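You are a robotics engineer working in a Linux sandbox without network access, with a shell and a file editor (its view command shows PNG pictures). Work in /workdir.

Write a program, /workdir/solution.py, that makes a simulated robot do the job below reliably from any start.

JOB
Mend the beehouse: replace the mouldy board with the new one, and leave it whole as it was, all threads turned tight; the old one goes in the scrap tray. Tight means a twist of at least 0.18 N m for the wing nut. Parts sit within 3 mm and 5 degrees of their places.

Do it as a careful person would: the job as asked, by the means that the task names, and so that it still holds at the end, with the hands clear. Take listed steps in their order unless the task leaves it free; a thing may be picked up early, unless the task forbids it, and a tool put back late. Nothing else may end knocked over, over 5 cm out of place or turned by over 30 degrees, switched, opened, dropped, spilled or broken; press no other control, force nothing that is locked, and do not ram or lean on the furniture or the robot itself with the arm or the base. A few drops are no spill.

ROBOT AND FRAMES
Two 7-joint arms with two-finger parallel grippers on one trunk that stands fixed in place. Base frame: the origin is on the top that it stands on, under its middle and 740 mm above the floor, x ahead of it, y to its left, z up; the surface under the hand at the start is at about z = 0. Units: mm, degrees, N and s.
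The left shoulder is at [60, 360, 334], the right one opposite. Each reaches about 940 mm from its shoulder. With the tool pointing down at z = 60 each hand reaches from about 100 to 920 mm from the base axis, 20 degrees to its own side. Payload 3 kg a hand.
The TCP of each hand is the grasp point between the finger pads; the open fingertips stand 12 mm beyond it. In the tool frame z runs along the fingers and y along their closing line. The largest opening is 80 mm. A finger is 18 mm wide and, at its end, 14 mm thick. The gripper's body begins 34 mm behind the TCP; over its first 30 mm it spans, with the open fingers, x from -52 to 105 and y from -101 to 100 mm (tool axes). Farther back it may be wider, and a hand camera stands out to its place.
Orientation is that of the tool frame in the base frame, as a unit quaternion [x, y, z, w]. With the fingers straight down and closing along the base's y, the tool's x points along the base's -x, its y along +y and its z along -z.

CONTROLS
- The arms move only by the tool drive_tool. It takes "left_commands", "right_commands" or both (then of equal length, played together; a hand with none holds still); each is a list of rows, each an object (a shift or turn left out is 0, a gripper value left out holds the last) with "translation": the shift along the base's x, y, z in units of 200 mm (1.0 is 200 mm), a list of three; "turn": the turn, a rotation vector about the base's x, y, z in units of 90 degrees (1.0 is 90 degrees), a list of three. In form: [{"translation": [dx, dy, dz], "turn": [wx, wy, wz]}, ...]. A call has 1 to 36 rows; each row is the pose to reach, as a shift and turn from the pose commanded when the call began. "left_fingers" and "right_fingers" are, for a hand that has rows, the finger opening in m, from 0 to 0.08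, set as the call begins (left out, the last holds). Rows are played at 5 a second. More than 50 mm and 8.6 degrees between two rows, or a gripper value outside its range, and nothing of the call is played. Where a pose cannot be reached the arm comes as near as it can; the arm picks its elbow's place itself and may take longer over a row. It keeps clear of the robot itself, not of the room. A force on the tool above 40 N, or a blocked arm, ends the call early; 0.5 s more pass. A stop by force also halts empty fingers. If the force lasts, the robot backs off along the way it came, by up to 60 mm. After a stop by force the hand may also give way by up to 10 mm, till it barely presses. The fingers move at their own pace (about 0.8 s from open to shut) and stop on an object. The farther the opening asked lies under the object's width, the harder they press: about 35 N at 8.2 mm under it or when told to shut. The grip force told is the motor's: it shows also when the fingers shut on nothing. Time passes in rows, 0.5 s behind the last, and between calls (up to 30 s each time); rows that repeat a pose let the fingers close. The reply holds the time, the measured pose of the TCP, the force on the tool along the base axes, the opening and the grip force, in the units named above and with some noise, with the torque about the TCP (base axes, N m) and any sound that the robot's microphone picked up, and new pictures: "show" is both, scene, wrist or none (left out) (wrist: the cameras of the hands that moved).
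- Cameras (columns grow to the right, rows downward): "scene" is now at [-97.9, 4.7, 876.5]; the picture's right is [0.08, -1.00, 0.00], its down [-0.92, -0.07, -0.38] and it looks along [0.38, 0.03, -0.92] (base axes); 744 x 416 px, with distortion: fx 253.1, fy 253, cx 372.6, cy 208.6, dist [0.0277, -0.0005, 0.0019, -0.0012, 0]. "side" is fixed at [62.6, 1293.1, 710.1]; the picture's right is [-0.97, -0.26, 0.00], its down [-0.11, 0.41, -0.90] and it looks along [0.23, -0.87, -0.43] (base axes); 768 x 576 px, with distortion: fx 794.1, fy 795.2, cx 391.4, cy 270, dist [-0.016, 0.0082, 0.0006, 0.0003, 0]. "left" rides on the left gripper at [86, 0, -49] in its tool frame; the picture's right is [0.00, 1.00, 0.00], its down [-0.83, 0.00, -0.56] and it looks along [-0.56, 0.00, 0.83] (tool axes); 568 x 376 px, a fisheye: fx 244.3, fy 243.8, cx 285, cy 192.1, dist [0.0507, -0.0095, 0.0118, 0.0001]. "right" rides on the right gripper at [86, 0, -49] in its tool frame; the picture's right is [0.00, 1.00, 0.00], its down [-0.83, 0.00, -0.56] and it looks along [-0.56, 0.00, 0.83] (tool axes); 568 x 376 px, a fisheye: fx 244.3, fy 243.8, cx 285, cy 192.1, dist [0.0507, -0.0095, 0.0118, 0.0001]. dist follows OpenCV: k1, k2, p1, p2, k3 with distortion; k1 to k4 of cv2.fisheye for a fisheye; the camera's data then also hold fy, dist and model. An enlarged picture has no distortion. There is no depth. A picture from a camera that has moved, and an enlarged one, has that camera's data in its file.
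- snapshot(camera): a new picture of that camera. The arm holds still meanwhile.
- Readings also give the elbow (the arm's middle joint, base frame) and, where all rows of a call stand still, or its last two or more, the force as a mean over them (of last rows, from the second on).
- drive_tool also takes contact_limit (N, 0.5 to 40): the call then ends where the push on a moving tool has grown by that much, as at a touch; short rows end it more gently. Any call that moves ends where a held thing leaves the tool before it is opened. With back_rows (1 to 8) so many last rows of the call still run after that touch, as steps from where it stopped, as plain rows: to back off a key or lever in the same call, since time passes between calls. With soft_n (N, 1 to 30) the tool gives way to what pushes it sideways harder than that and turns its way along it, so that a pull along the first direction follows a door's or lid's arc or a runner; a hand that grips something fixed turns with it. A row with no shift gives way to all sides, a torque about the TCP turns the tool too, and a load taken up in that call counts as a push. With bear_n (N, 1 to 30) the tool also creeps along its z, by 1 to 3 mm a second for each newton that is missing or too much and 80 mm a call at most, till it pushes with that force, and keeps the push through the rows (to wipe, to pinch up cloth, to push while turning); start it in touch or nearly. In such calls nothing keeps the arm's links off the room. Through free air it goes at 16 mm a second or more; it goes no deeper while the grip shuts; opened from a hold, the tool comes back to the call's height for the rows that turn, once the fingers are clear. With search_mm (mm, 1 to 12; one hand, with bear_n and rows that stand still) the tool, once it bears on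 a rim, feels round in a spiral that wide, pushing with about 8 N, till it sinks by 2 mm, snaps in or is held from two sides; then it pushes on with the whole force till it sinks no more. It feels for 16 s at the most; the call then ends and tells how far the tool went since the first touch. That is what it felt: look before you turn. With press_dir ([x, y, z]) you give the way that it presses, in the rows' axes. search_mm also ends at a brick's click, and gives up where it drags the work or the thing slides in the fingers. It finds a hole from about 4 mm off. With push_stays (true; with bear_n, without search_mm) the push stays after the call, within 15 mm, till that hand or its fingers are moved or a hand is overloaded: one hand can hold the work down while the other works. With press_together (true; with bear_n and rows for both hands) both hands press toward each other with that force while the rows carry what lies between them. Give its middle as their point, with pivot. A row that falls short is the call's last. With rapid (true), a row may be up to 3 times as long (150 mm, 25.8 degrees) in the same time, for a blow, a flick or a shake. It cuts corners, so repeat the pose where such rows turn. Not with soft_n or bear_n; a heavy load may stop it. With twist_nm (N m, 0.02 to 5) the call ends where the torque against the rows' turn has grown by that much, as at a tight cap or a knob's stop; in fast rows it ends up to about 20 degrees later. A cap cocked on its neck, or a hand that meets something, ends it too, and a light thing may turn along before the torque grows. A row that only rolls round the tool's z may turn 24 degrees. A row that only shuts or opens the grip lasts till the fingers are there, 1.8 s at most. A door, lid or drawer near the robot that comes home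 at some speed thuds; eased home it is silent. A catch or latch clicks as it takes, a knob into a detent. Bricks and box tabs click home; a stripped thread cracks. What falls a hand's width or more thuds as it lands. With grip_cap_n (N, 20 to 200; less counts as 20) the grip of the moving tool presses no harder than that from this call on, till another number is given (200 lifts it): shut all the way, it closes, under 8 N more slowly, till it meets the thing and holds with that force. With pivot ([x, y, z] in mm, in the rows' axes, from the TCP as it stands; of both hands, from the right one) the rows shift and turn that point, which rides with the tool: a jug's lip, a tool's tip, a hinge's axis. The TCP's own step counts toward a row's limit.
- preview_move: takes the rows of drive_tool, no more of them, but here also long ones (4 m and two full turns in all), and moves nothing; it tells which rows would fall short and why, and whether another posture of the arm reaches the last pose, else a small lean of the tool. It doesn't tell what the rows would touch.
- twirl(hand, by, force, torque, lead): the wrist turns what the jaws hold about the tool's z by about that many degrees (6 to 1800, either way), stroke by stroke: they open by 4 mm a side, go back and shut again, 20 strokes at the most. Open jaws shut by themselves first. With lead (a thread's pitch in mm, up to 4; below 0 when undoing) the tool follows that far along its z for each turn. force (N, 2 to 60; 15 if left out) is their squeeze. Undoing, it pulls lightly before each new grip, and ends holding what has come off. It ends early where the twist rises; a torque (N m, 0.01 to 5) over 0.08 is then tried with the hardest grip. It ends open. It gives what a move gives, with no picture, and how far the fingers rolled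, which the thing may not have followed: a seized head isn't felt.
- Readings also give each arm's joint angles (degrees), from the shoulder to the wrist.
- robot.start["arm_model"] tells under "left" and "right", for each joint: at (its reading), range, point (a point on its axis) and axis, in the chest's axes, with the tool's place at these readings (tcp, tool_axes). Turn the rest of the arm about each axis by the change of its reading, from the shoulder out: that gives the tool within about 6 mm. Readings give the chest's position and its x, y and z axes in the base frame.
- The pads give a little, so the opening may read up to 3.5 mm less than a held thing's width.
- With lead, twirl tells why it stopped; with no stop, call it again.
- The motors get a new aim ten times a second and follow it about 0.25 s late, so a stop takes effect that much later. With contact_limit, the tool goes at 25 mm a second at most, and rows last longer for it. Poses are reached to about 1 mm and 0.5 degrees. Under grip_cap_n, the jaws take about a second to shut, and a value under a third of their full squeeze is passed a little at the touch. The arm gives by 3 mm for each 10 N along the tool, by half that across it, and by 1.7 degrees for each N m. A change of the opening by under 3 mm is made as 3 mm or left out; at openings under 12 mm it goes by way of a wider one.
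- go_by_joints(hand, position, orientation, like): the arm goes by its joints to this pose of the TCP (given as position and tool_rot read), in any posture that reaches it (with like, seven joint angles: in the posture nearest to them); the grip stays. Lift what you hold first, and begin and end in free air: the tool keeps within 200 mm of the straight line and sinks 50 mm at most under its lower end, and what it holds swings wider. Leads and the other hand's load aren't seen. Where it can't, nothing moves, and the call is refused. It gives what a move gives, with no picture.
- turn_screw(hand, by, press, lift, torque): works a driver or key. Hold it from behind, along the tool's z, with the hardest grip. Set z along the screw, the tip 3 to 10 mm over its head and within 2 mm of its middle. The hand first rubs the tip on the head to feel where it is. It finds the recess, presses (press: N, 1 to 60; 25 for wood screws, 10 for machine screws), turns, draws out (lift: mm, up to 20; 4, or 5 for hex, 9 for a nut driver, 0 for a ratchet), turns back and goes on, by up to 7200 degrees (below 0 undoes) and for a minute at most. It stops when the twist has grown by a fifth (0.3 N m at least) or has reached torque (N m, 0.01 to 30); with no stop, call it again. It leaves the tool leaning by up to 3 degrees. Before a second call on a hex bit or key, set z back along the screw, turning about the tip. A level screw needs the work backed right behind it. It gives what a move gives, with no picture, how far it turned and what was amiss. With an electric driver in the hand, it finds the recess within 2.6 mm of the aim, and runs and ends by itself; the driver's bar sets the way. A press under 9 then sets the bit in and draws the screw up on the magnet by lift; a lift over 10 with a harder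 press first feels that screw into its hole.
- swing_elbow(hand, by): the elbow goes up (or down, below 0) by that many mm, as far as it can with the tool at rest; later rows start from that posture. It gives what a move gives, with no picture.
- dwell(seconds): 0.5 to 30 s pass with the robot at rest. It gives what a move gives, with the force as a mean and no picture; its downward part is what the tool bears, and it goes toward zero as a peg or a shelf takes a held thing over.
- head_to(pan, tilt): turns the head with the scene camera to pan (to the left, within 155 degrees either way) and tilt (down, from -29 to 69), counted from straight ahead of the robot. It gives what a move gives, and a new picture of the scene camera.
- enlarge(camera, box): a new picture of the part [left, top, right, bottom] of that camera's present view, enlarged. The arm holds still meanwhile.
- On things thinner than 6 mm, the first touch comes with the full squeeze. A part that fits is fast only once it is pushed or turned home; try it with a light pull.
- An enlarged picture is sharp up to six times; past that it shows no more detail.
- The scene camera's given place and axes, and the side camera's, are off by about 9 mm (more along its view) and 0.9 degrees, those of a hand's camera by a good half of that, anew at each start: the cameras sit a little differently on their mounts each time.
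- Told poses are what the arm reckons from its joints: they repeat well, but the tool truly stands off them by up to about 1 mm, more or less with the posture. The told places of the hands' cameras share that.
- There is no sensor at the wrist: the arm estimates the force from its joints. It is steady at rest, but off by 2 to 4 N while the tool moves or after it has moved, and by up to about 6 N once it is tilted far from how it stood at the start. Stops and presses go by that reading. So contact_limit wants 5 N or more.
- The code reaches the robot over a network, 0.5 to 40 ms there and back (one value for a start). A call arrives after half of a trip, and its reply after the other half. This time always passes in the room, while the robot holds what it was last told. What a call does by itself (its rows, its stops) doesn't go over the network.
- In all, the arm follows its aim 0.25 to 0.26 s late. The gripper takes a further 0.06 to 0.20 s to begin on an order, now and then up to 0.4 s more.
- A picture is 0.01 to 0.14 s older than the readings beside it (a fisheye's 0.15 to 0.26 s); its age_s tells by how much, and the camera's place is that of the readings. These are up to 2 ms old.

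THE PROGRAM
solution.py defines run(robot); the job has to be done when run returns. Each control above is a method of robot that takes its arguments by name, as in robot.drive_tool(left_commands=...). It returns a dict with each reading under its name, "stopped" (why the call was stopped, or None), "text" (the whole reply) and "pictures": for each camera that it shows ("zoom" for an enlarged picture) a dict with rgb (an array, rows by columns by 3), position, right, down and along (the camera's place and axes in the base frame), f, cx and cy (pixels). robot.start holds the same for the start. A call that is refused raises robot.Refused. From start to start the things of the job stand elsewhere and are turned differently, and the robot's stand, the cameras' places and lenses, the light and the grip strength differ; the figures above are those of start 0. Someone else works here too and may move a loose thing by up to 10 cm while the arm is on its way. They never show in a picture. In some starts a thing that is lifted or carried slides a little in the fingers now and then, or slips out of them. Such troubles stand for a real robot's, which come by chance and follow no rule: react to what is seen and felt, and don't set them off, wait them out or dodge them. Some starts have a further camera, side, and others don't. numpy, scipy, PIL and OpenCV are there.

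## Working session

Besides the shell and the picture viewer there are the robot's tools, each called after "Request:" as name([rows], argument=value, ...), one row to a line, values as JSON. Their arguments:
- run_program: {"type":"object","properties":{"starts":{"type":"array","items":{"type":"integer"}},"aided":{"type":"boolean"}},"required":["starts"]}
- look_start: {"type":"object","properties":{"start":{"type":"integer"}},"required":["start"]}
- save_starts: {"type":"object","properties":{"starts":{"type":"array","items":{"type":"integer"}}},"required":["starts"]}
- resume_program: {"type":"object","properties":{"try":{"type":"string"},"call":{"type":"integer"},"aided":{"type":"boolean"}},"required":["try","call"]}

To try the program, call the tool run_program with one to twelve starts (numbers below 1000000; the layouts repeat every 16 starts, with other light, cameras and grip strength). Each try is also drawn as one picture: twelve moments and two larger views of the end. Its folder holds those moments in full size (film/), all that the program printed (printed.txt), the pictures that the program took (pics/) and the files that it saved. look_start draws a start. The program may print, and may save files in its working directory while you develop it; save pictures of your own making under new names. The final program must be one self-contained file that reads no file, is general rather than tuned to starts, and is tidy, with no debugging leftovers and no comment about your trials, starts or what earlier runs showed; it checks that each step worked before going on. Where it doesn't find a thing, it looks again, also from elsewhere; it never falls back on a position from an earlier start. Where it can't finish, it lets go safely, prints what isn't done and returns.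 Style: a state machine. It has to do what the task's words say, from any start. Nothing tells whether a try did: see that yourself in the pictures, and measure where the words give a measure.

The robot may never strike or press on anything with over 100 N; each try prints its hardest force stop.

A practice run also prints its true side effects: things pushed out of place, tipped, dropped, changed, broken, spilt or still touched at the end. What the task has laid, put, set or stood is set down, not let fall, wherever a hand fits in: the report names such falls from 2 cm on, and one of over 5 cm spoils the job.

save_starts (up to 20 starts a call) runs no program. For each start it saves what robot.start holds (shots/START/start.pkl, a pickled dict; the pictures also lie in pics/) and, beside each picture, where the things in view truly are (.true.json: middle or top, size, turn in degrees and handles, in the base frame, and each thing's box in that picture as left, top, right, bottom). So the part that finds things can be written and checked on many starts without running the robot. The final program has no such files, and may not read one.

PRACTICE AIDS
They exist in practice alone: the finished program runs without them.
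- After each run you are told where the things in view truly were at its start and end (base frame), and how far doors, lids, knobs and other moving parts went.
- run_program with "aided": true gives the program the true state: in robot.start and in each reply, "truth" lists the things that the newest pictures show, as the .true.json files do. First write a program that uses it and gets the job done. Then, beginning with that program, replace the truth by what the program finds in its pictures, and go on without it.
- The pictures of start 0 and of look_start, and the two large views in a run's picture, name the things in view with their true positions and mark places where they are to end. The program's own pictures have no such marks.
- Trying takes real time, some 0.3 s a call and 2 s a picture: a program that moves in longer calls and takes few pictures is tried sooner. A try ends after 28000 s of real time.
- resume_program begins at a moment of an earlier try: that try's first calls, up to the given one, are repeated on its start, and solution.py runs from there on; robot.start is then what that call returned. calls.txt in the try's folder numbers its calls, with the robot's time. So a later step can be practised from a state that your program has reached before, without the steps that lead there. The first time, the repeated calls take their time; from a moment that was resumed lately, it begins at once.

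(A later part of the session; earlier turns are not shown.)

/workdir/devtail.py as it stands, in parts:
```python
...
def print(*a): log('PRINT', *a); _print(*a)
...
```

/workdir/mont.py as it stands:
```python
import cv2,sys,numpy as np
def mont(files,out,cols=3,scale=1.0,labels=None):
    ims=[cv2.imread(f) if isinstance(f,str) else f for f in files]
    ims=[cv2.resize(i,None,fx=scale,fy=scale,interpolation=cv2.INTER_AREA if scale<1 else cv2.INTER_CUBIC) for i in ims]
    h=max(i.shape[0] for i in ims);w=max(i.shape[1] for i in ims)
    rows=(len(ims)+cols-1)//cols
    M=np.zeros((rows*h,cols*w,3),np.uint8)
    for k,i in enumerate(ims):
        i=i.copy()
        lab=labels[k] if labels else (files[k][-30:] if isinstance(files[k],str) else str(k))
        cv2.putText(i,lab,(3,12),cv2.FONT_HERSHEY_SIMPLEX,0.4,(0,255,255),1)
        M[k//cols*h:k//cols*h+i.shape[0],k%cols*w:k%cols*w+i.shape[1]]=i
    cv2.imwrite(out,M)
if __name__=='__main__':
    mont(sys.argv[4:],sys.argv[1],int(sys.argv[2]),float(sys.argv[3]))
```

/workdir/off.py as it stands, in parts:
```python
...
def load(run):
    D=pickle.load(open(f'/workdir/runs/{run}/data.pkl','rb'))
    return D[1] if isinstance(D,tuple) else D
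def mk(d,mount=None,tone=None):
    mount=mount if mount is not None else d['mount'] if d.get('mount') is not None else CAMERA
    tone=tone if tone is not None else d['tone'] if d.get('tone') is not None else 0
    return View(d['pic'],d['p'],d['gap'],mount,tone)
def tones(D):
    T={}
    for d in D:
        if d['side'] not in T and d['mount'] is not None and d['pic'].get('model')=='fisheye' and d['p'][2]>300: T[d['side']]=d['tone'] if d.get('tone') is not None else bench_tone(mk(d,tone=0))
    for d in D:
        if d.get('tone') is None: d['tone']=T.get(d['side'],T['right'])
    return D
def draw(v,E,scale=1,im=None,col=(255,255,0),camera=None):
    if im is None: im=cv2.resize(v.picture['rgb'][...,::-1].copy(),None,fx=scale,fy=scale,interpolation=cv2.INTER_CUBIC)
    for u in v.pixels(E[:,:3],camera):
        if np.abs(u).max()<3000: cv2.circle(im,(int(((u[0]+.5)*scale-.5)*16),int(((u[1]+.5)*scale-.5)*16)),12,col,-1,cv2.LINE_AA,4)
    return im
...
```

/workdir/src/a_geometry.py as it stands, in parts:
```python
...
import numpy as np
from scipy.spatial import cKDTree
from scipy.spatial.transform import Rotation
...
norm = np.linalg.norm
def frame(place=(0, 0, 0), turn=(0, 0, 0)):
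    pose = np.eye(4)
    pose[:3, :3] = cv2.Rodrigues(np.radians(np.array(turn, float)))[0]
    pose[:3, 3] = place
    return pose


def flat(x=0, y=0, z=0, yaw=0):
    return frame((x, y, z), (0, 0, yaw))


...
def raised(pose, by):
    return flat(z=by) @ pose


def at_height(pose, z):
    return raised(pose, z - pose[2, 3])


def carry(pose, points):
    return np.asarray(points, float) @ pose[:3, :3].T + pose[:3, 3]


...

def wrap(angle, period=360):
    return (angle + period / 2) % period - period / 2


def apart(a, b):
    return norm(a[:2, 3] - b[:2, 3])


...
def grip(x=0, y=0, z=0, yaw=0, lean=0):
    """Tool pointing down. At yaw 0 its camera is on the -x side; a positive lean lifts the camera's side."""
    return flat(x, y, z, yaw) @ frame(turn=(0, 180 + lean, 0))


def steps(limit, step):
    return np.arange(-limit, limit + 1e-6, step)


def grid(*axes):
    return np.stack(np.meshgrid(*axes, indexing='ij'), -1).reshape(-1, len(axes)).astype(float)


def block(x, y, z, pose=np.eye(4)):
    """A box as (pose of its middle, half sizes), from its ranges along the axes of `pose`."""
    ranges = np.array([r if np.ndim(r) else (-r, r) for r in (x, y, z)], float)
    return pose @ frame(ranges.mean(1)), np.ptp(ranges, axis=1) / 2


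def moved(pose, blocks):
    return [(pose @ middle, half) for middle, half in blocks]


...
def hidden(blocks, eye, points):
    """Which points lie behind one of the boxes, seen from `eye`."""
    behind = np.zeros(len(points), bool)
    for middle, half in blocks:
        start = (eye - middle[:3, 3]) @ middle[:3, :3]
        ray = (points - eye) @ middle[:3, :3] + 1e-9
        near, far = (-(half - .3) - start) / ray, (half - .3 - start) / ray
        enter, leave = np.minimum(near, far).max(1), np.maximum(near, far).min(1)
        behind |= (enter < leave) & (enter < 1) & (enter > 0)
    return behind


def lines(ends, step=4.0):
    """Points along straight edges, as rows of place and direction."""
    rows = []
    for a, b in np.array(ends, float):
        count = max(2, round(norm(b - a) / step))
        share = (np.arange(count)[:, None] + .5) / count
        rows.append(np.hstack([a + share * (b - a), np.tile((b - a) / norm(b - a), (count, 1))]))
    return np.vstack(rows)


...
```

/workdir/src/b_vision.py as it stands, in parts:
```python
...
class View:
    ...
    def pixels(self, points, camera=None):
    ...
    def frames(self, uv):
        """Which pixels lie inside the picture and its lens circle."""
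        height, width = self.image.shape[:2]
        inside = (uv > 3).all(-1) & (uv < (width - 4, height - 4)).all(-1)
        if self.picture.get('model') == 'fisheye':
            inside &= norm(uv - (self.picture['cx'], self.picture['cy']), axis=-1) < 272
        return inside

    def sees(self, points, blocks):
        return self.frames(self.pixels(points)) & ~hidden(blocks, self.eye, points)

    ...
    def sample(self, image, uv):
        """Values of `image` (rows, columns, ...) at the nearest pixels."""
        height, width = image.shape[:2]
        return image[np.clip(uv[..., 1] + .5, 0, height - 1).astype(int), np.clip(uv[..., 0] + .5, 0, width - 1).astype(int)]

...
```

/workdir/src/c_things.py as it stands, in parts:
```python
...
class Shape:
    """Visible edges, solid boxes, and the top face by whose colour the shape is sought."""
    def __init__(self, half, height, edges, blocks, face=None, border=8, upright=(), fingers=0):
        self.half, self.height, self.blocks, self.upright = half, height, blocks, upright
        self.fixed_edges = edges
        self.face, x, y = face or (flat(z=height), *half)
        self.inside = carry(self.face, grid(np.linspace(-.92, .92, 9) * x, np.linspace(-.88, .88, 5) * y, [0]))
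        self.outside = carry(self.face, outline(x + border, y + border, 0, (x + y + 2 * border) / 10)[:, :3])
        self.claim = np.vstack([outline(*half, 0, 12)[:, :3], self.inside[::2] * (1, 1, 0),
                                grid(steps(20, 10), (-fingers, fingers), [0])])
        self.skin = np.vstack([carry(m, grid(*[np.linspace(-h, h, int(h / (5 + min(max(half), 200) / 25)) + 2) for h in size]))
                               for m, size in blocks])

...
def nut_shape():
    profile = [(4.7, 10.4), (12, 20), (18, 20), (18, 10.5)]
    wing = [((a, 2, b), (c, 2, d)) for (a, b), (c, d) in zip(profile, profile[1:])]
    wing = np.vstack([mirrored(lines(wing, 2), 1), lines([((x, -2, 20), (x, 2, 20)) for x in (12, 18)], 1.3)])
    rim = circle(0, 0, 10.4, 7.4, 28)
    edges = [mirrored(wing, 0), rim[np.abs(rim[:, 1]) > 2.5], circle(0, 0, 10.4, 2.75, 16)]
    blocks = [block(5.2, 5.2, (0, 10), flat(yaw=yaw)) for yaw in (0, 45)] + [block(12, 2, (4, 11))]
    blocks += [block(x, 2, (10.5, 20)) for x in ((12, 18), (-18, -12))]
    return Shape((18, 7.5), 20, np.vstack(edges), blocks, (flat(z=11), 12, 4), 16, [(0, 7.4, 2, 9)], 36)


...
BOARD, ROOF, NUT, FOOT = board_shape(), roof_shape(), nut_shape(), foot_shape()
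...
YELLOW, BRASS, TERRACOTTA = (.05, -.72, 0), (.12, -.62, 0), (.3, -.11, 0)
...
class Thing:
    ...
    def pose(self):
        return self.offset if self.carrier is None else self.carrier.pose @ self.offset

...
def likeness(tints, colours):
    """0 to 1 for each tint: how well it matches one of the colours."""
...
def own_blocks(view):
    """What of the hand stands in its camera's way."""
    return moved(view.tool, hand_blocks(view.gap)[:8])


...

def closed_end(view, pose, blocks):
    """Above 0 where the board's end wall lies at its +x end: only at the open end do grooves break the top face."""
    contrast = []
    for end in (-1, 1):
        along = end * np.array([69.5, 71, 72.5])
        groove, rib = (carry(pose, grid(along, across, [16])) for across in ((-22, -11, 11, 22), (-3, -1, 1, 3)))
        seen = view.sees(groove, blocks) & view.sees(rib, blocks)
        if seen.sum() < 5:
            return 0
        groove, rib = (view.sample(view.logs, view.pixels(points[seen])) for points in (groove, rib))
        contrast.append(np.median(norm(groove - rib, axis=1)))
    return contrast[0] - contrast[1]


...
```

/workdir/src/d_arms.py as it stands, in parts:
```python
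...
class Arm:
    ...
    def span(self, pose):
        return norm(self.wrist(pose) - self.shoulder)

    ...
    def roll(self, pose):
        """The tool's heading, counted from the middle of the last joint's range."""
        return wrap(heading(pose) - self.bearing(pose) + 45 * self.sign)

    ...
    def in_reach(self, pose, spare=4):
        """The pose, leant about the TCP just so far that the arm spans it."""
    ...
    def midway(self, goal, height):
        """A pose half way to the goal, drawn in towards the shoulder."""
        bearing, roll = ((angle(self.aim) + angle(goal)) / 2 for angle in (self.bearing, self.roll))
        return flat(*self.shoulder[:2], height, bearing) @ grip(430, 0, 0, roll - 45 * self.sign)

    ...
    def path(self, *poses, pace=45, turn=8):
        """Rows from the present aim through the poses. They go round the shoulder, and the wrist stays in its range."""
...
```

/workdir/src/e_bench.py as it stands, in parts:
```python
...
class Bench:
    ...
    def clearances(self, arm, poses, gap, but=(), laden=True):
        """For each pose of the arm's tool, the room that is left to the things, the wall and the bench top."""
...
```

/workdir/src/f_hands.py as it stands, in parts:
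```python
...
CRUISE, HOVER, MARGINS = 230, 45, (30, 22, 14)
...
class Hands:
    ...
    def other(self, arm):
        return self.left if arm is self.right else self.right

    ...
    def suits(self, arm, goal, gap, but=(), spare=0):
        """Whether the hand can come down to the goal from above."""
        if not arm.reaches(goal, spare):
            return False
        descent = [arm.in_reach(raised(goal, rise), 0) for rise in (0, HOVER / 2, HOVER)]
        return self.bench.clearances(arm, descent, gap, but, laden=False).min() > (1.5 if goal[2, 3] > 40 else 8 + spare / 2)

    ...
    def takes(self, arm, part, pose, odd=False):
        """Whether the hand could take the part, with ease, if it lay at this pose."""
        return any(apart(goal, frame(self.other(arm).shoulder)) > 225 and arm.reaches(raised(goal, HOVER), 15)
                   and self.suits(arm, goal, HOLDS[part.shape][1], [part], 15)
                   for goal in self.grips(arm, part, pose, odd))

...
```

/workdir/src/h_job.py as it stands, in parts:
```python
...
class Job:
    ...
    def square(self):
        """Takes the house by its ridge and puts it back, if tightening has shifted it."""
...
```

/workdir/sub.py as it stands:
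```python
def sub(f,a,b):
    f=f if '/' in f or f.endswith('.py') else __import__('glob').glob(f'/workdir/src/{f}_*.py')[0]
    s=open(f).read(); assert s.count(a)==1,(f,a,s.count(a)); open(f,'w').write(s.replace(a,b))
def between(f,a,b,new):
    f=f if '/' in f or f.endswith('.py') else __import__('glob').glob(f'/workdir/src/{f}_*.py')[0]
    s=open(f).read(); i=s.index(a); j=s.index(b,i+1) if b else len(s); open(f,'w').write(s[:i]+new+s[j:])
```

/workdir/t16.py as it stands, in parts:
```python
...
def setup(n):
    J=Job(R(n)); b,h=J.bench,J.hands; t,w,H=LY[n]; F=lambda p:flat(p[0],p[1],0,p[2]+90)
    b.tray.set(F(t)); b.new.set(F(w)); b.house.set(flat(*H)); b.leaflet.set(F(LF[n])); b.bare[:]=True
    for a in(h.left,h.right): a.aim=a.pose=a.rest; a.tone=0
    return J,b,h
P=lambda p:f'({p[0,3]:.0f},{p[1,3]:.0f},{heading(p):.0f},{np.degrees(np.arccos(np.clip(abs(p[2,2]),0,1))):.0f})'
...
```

```bash
cd /workdir && cat > e.py <<'E'
from sub import *
between('f','        up, down = ([arm.in_reach(at_height(pose, CRUISE))]','        for _, poses in sorted(ways','''        detours, ways = [[]], []
        for height in (CRUISE, CRUISE + 90):
            up, down = ([arm.in_reach(at_height(pose, height))] * bool(pose[2, 3] < height) for pose in (arm.aim, goal))
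            detours += [up + down, up + [arm.midway(goal, height + 20)] + down]
        for poses in (detour + [goal] for detour in detours):
            rooms = self.bench.clearances(arm, arm.path(*poses, pace=14), gap)
            if rooms.min() > 1:
                ways.append((np.square(np.maximum(28 - rooms, 0)).sum() + len(rooms), poses))
''')
E
python e.py; cat > t34.py <<'E'
from t16 import *
for n in range(16):
    J,b,h=setup(n); p=b.new.pose
    print(n,P(p),'direct' if h.takes(h.right,b.new,p) else '')
    for arm in(h.left,h.right):
        c=[]
        for lean in(0,12,24,34,-14):
            for along in(-12.7,15,-40,40):
                for yaw in(0,180):
                    g=p@flat(yaw=yaw)@grip(along,0,14+abs(lean)/10,0,lean)
                    if h.suits(arm,g,69,[b.new]) and apart(g,frame(h.other(arm).shoulder))>200: c.append(f'{lean}/{along:.0f}/{yaw}:s{arm.span(g):.0f},{arm.span(raised(g,45)):.0f}r{arm.roll(g):.0f}')
        if c: print('    ',arm.side,*[x for x in c if '/-13/' in x or '/40/' in x][:10])
E
python t34.py; for r in runs/021_* runs/019_*; do echo $r $(grep -m1 -A9 "seize left" $r/log.txt | grep -m1 " l n" | cut -c1-110); done | grep " l n"
```

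```text
0 (267,373,-88,0) 
     left 34/40/180:s213,193r123
     right 0/-13/180:s671,665r-27 -14/40/180:s681,673r-28
1 (359,345,166,0) direct
     left 0/-13/180:s229,210r33 0/40/180:s275,260r35 12/-13/180:s262,249r33 12/40/180:s311,300r35 24/-13/180:s304,293r33 24/40/180:s354,345r35 34/-13/180:s342,332r33 -14/40/180:s247,224r35
     right 0/-13/0:s689,683r55 0/-13/180:s685,679r-127 0/40/0:s682,676r51 0/40/180:s694,688r-123 12/-13/0:s684,678r55 12/-13/180:s692,687r-127 12/40/0:s679,673r51 12/40/180:s704,698r-123 24/-13/0:s682,675r55 24/-13/180:s703,697r-127
2 (319,343,12,0) direct
     left 0/-13/180:s216,196r-120 0/40/0:s239,221r59 12/-13/0:s225,210r62 12/40/0:s272,260r59 24/-13/0:s265,253r62 24/40/0:s314,304r59 34/-13/0:s302,291r62 34/40/0:s352,342r59 -14/-13/180:s254,241r-120 -14/40/0:s215,189r59
     right 0/-13/0:s664,658r-104 0/-13/180:s678,671r78 0/40/0:s693,687r-100 0/40/180:s651,644r75 12/-13/0:s687,681r-104 12/-13/180:s658,651r78 12/40/180:s633,626r75 24/-13/180:s643,635r78 24/40/180:s620,612r75 -14/-13/0:s643,636r-104
3 (279,360,-134,0) direct
     left 12/40/180:s221,204r84 24/-13/180:s215,198r93 24/40/180:s255,242r84 34/-13/180:s245,230r93 34/40/180:s288,276r84
     right 0/-13/0:s685,679r108 0/-13/180:s663,657r-73 12/-13/0:s653,645r108 12/-13/180:s700,695r-73 -14/-13/180:s626,618r-73 -14/40/180:s672,664r-71
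4 (218,496,42,0) 
     left 12/40/0:s228,212r46 24/-13/0:s220,205r46 24/40/0:s269,257r46 34/-13/0:s257,244r46 34/40/0:s307,296r46
5 (354,325,146,0) 
     left 0/-13/180:s227,208r17
     right 0/40/0:s675,669r31 12/-13/0:s673,667r35 12/40/0:s686,681r31 24/-13/0:s685,679r35 24/40/0:s701,695r31 34/-13/0:s697,690r35
6 (298,359,142,0) direct
     left 0/40/180:s215,195r12 12/40/180:s243,228r12 24/-13/180:s236,222r5 24/40/180:s280,268r12 34/-13/180:s269,256r5 34/40/180:s315,303r12
     right 0/-13/0:s675,669r26 0/40/0:s693,687r23 12/-13/0:s689,683r26 -14/40/0:s678,671r23
7 (271,435,-144,0) 
     left 12/40/180:s239,225r59 24/-13/180:s232,218r62 24/40/180:s280,269r59 34/-13/180:s269,256r62 34/40/180:s318,307r59 -14/-13/0:s222,206r-119
     right 24/-13/0:s701,693r96 -14/-13/180:s701,694r-85
8 (409,387,-127,0) 
     left 0/-13/0:s293,279r-88 0/-13/180:s278,263r95 0/40/0:s263,247r-81 0/40/180:s311,298r89 12/-13/0:s275,257r-88 12/-13/180:s302,290r95 12/40/0:s248,228r-81 12/40/180:s339,328r89 24/-13/0:s264,243r-88 24/-13/180:s333,322r95
     right -14/-13/180:s692,684r-57
9 (104,195,-178,0) 
10 (228,275,-139,0) 
     left 34/40/180:s233,216r103
     right 0/40/180:s613,606r-77 12/40/180:s648,643r-77 24/40/180:s688,683r-77
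11 (357,373,15,0) 
     left 0/40/0:s273,258r56 12/40/0:s309,297r56 24/40/0:s351,342r56 34/40/0:s389,381r56 -14/-13/180:s290,278r-123
12 (267,589,74,0) 
     left 0/-13/0:s238,220r72 0/-13/180:s258,242r-110 0/40/0:s281,266r68 0/40/180:s217,197r-105 12/-13/0:s269,256r72 12/-13/180:s236,214r-110 12/40/0:s315,304r68 24/-13/0:s308,297r72 24/-13/180:s226,198r-110 24/40/0:s355,346r68
13 (331,385,-76,0) 
     left 0/-13/0:s215,195r-39 0/40/0:s224,205r-28 0/40/180:s213,193r135 12/-13/0:s220,202r-39 12/40/0:s235,218r-28 12/40/180:s216,196r135 24/-13/0:s234,216r-39 24/40/0:s254,239r-28 24/40/180:s226,207r135 34/-13/0:s251,233r-39
     right 0/-13/180:s703,698r-10 -14/-13/180:s669,661r-10
14 (289,402,29,0) 
     left 0/40/0:s215,195r61 12/40/0:s247,233r61 24/-13/0:s240,226r65 24/40/0:s288,276r61 34/-13/0:s276,264r65 34/40/0:s325,314r61 -14/-13/180:s229,214r-117
15 (299,446,91,0) 
     left 0/40/0:s214,194r108 12/40/0:s230,213r108 24/-13/0:s227,209r119 24/40/0:s254,239r108 34/-13/0:s248,232r119 34/40/0:s280,266r108 -14/-13/180:s221,203r-66
     right
runs/021_start16 #37 70.2 l n18 [266.3 411.6 62.6] 91 F[0 -1 0] T0.06 g68.8 j[-23 1 -5 170 44 42 23]
runs/021_start20 #24 45.4 l n10 [248.3 521.3 60.3] 43 F[-1 -2 0] T0.10 g69.0 j[2 -1 -43 173 -2 22 3]
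runs/021_start21 #21 41.1 l n11 [343.8 330.3 58.8] -34 F[-3 0 2] T0.22 g69.0 j[10 2 -4 173 1 8 -29]
runs/021_start23 #21 41.0 l n10 [282.8 443.5 60.8] 35 F[-0 -1 1] T0.10 g69.0 j[-26 -1 5 173 8 26 7]
runs/021_start24 #21 43.9 l n18 [417.3 398.3 58.8] -126 F[-0 -1 -1] T-0.03 g69.1 j[1 9 -6 162 6 9 -137]
runs/021_start26 #36 68.8 l n23 [253.1 302.0 62.6] 41 F[-1 -1 0] T-0.01 g69.1 j[-7 0 12 171 36 42 12]
runs/021_start28 #21 48.6 l n12 [259.6 577.8 59.2] 74 F[-1 0 -0] T0.05 g69.1 j[-24 4 -18 172 20 4 13]
runs/021_start30 #23 49.9 l n26 [321.5 422.9 58.2] -151 F[1 -1 1] T-0.03 g69.0 j[90 -4 -110 172 -18 15 -152]
runs/019_start11 #19 34.2 l n23 [396.3 386.6 58.2] -165 F[0 1 1] T0.02 g68.9 j[14 8 -14 166 15 7 -180]
runs/019_start15 #19 32.2 l n14 [300.0 483.0 59.1] -89 F[1 1 -2] T-0.03 g69.0 j[18 1 -44 173 3 15 -118]
```

```bash
cd /workdir && cat > t35.py <<'E'
from off import *
D=tones(load('021_start24')); ims=[]
for k in(16,17,123,124,125,126):
    d=D[k]; v=mk(d); t=[t for t in d['truth'] if 'wing' in t['name'] and t.get('tilt',0)>20]
    if not t: print(k,'none'); continue
    t=t[0]; print(k,P(v.tool),{a:b for a,b in t.items() if a not in('box',)})
    u=v.pixels(np.array([t['centre']],float))[0].round().astype(int); R=int(244*32/norm(v.eye-t['centre']))
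    c=lambda im:cv2.resize(cv2.getRectSubPix(im,(2*R,2*R),(float(u[0]),float(u[1]))),(260,260),interpolation=cv2.INTER_CUBIC)
    ims.append(np.vstack([c(v.picture['rgb'][...,::-1].copy()),c(np.repeat((likeness(v.tints,[BRASS])*255).astype(np.uint8)[...,None],3,2))]))
cv2.imwrite('v/a.png',np.hstack(ims))
E
python t35.py
```

```text
16 (363,145,329 y59 t10) {'name': 'wing nut', 'centre': [215.0, 40.0, 7.0], 'size': [36.0, 15.0, 20.0], 'yaw': 108.0, 'tilt': 90, 'foot_top_z': [-5.0, 20.0]}
17 (260,-0,400 y0 t0) {'name': 'wing nut', 'centre': [215.0, 40.0, 7.0], 'size': [36.0, 15.0, 20.0], 'yaw': 108.0, 'tilt': 90, 'foot_top_z': [-5.0, 20.0]}
123 (215,28,77 y112 t0) {'name': 'wing nut', 'centre': [215.0, 40.0, 7.0], 'size': [36.0, 15.0, 20.0], 'yaw': 108.0, 'tilt': 90, 'foot_top_z': [-5.0, 20.0]}
124 (238,88,330 y68 t10) {'name': 'wing nut', 'centre': [215.0, 40.0, 7.0], 'size': [36.0, 15.0, 20.0], 'yaw': 108.0, 'tilt': 90, 'foot_top_z': [-5.0, 20.0]}
125 (259,-0,400 y0 t0) {'name': 'wing nut', 'centre': [215.0, 40.0, 7.0], 'size': [36.0, 15.0, 20.0], 'yaw': 108.0, 'tilt': 90, 'foot_top_z': [-5.0, 20.0]}
126 (230,35,77 y120 t0) {'name': 'wing nut', 'centre': [215.0, 40.0, 7.0], 'size': [36.0, 15.0, 20.0], 'yaw': 108.0, 'tilt': 90, 'foot_top_z': [-5.0, 20.0]}
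```

View /workdir/v/a.png

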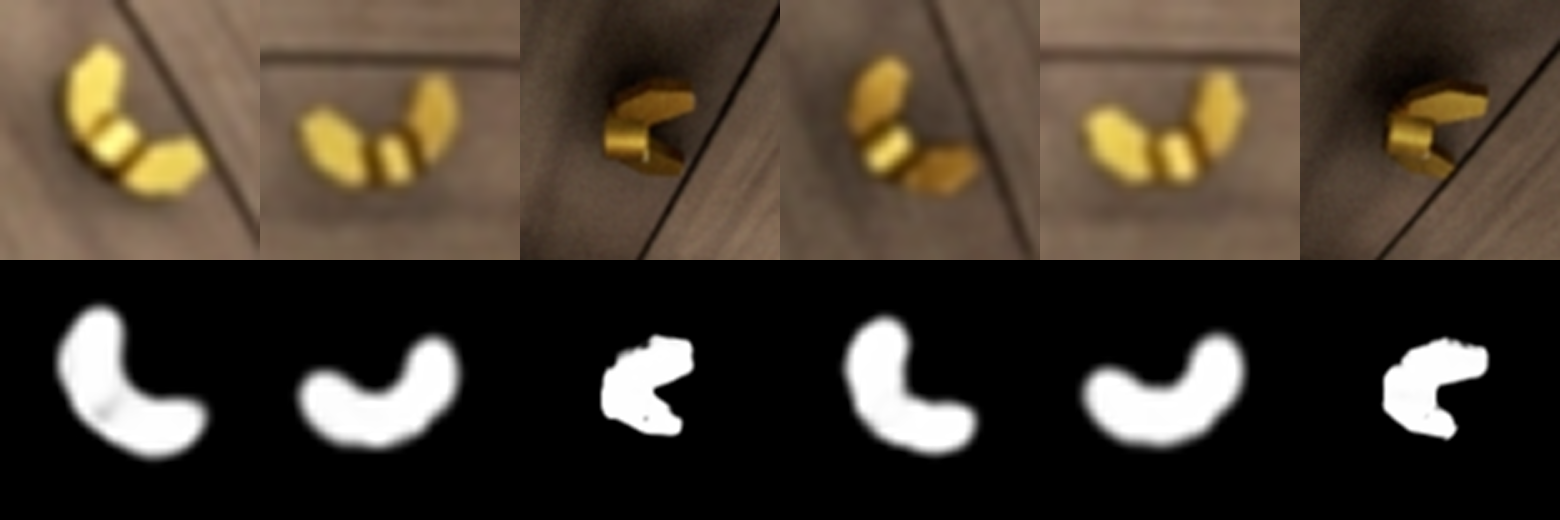

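```bash
cd /workdir && cat > e.py <<'E'
from sub import *
between('a','    behind = np.zeros(len(points), bool)','def lines','''    behind, rays = np.zeros(len(points), bool), (points - eye).T
    for middle, half in blocks:
        start = ((eye - middle[:3, 3]) @ middle[:3, :3])[:, None]
        pace = 1 / (middle[:3, :3].T @ rays + 1e-9)
        reach = (half - .3)[:, None] * np.abs(pace)
        enter, leave = (-start * pace - reach).max(0), (-start * pace + reach).min(0)
        behind |= (enter < leave) & (enter < 1) & (enter > 0)
    return behind


''')
sub('a','def wrap(','''def tilt(pose):
    return np.degrees(np.arccos(np.clip(pose[2, 2], -1, 1)))


def wrap(''')
between('c','    blocks = [block(5.2, 5.2','    return Shape((18, 7.5)','''    blocks = [block(6.6, 3.7, (0, 10), flat(yaw=yaw)) for yaw in (0, 60, 120)]
    for side in (flat(), flat(yaw=180)):
        blocks += [block((12, 18), 2, (10.5, 20), side), block((-2.6, 7.6), 2, (8, 20), side @ frame(turn=(0, 37.7, 0)))]
''')
sub('c','def closed_end(','''class Silhouette:
    """What a view shows round a place: rays from the eye, and for each how well it has the colour sought."""

    def __init__(self, view, match, known, centre, radius, blocks):
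        plane = steps(radius, radius / 20)
        facing = Rotation.align_vectors([centre - view.eye], [(0, 0, 1)])[0].as_rotvec(degrees=True)
        rays = carry(frame(centre - view.eye, facing), grid(plane, plane, [0]))
        uv = view.pixels(view.eye + rays)
        shown = view.sample(match, uv)
        tells = view.frames(uv) & ~view.sample(known, uv) & ((shown > .5) | view.sees(view.eye + .9 * rays, blocks))
        self.eye, self.points, self.shown = view.eye, view.eye + 2 * rays[tells], shown[tells]

    def overlap(self, blocks):
        """The intersection and the union of the boxes' outline with the colour."""
        covered = hidden(blocks, self.eye, self.points)
        return self.shown[covered].sum(), np.maximum(self.shown, covered).sum()


def fit_outline(silhouettes, shape, starts, freedom):
    """From the best few starting poses, the pose in which the shape best fills the silhouettes; and the share it does."""
    def misfit(x, start):
        blocks = moved(frame(x[:3]) @ start @ frame(shape.middle, x[3:]) @ frame(-shape.middle), shape.blocks)
        common, either = np.sum([silhouette.overlap(blocks) for silhouette in silhouettes], 0)
        return 1 - common / (either + 1e-9)

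    fits = [(misfit(np.zeros(6), start), start) for start in starts]
    for count, size in ((8, 1), (3, .6), (1, .3)):
        fits, best = [], sorted(fits, key=lambda fit: fit[0])[:count]
        for _, start in best:
            simplex = size * np.vstack([np.zeros(6), np.diag(freedom)])
            found = minimize(misfit, simplex[0], (start,), 'Nelder-Mead', options={'initial_simplex': simplex, 'maxfev': 120})
            fits.append((found.fun, frame(found.x[:3]) @ start @ frame(shape.middle, found.x[3:]) @ frame(-shape.middle)))
    return fits[0][1], 1 - fits[0][0]


def closed_end(''')
sub('c',"        self.fixed_edges = edges\n","        self.fixed_edges, self.middle, self.radius = edges, np.array([0, 0, height / 2]), norm([*half, height / 2])\n")
sub('a','from scipy.spatial import','from scipy.optimize import minimize\nfrom scipy.spatial import')
E
python e.py; cat > t36.py <<'E'
from off import *
D=tones(load('021_start24'))
def starts(c,shape): return [flat(*c,yaw)@frame(turn=(a,0,0))@frame(turn=(0,b,0))@frame(-shape.middle) for yaw in range(0,360,20) for a in range(0,181,30) for b in(-50,-25,0,25,50)]
ims=[]
for ks in((123,126),(123,124),(16,17,124),(16,123,126)):
    V=[mk(D[k]) for k in ks]; c=np.array([217,38,9.]); t=time.time()
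    S=[Silhouette(v,likeness(v.tints,[BRASS]),np.zeros(v.image.shape[:2],bool),c,1.3*NUT.radius,own_blocks(v)) for v in V]
    p,s=fit_outline(S,NUT,starts(c,NUT),(3,3,3,15,15,15))
    print(ks,round(s,2),carry(p,NUT.middle),'tilt',round(tilt(p)),'x',p[:3,0],'z',p[:3,2],'low',carry(p,NUT.skin)[:,2].min().round(1),round(time.time()-t,1))
    v=mk(D[123]); im=draw(v,carry(p,NUT.skin),6); u=(v.pixels(c[None])[0]*6).astype(int); ims.append(im[u[1]-190:u[1]+190,u[0]-190:u[0]+190])
cv2.imwrite('v/a.png',np.hstack(ims))
E
python t36.py
```

```text
(123, 126) 0.88 [216.15  38.32   9.65] tilt 86 x [ 0.29 -0.9   0.32] z [-0.96 -0.28  0.07] low 1.8 2.7
(123, 124) 0.83 [216.25  40.06   8.38] tilt 85 x [ 0.29 -0.9   0.34] z [-0.96 -0.28  0.08] low 0.4 2.7
(16, 17, 124) 0.79 [216.68  39.76   6.34] tilt 85 x [ 0.27 -0.9   0.35] z [-0.96 -0.26  0.09] low -1.7 4.3
(16, 123, 126) 0.81 [215.89  39.66   7.91] tilt 85 x [ 0.29 -0.91  0.31] z [-0.96 -0.28  0.08] low -0.1 3.8
```

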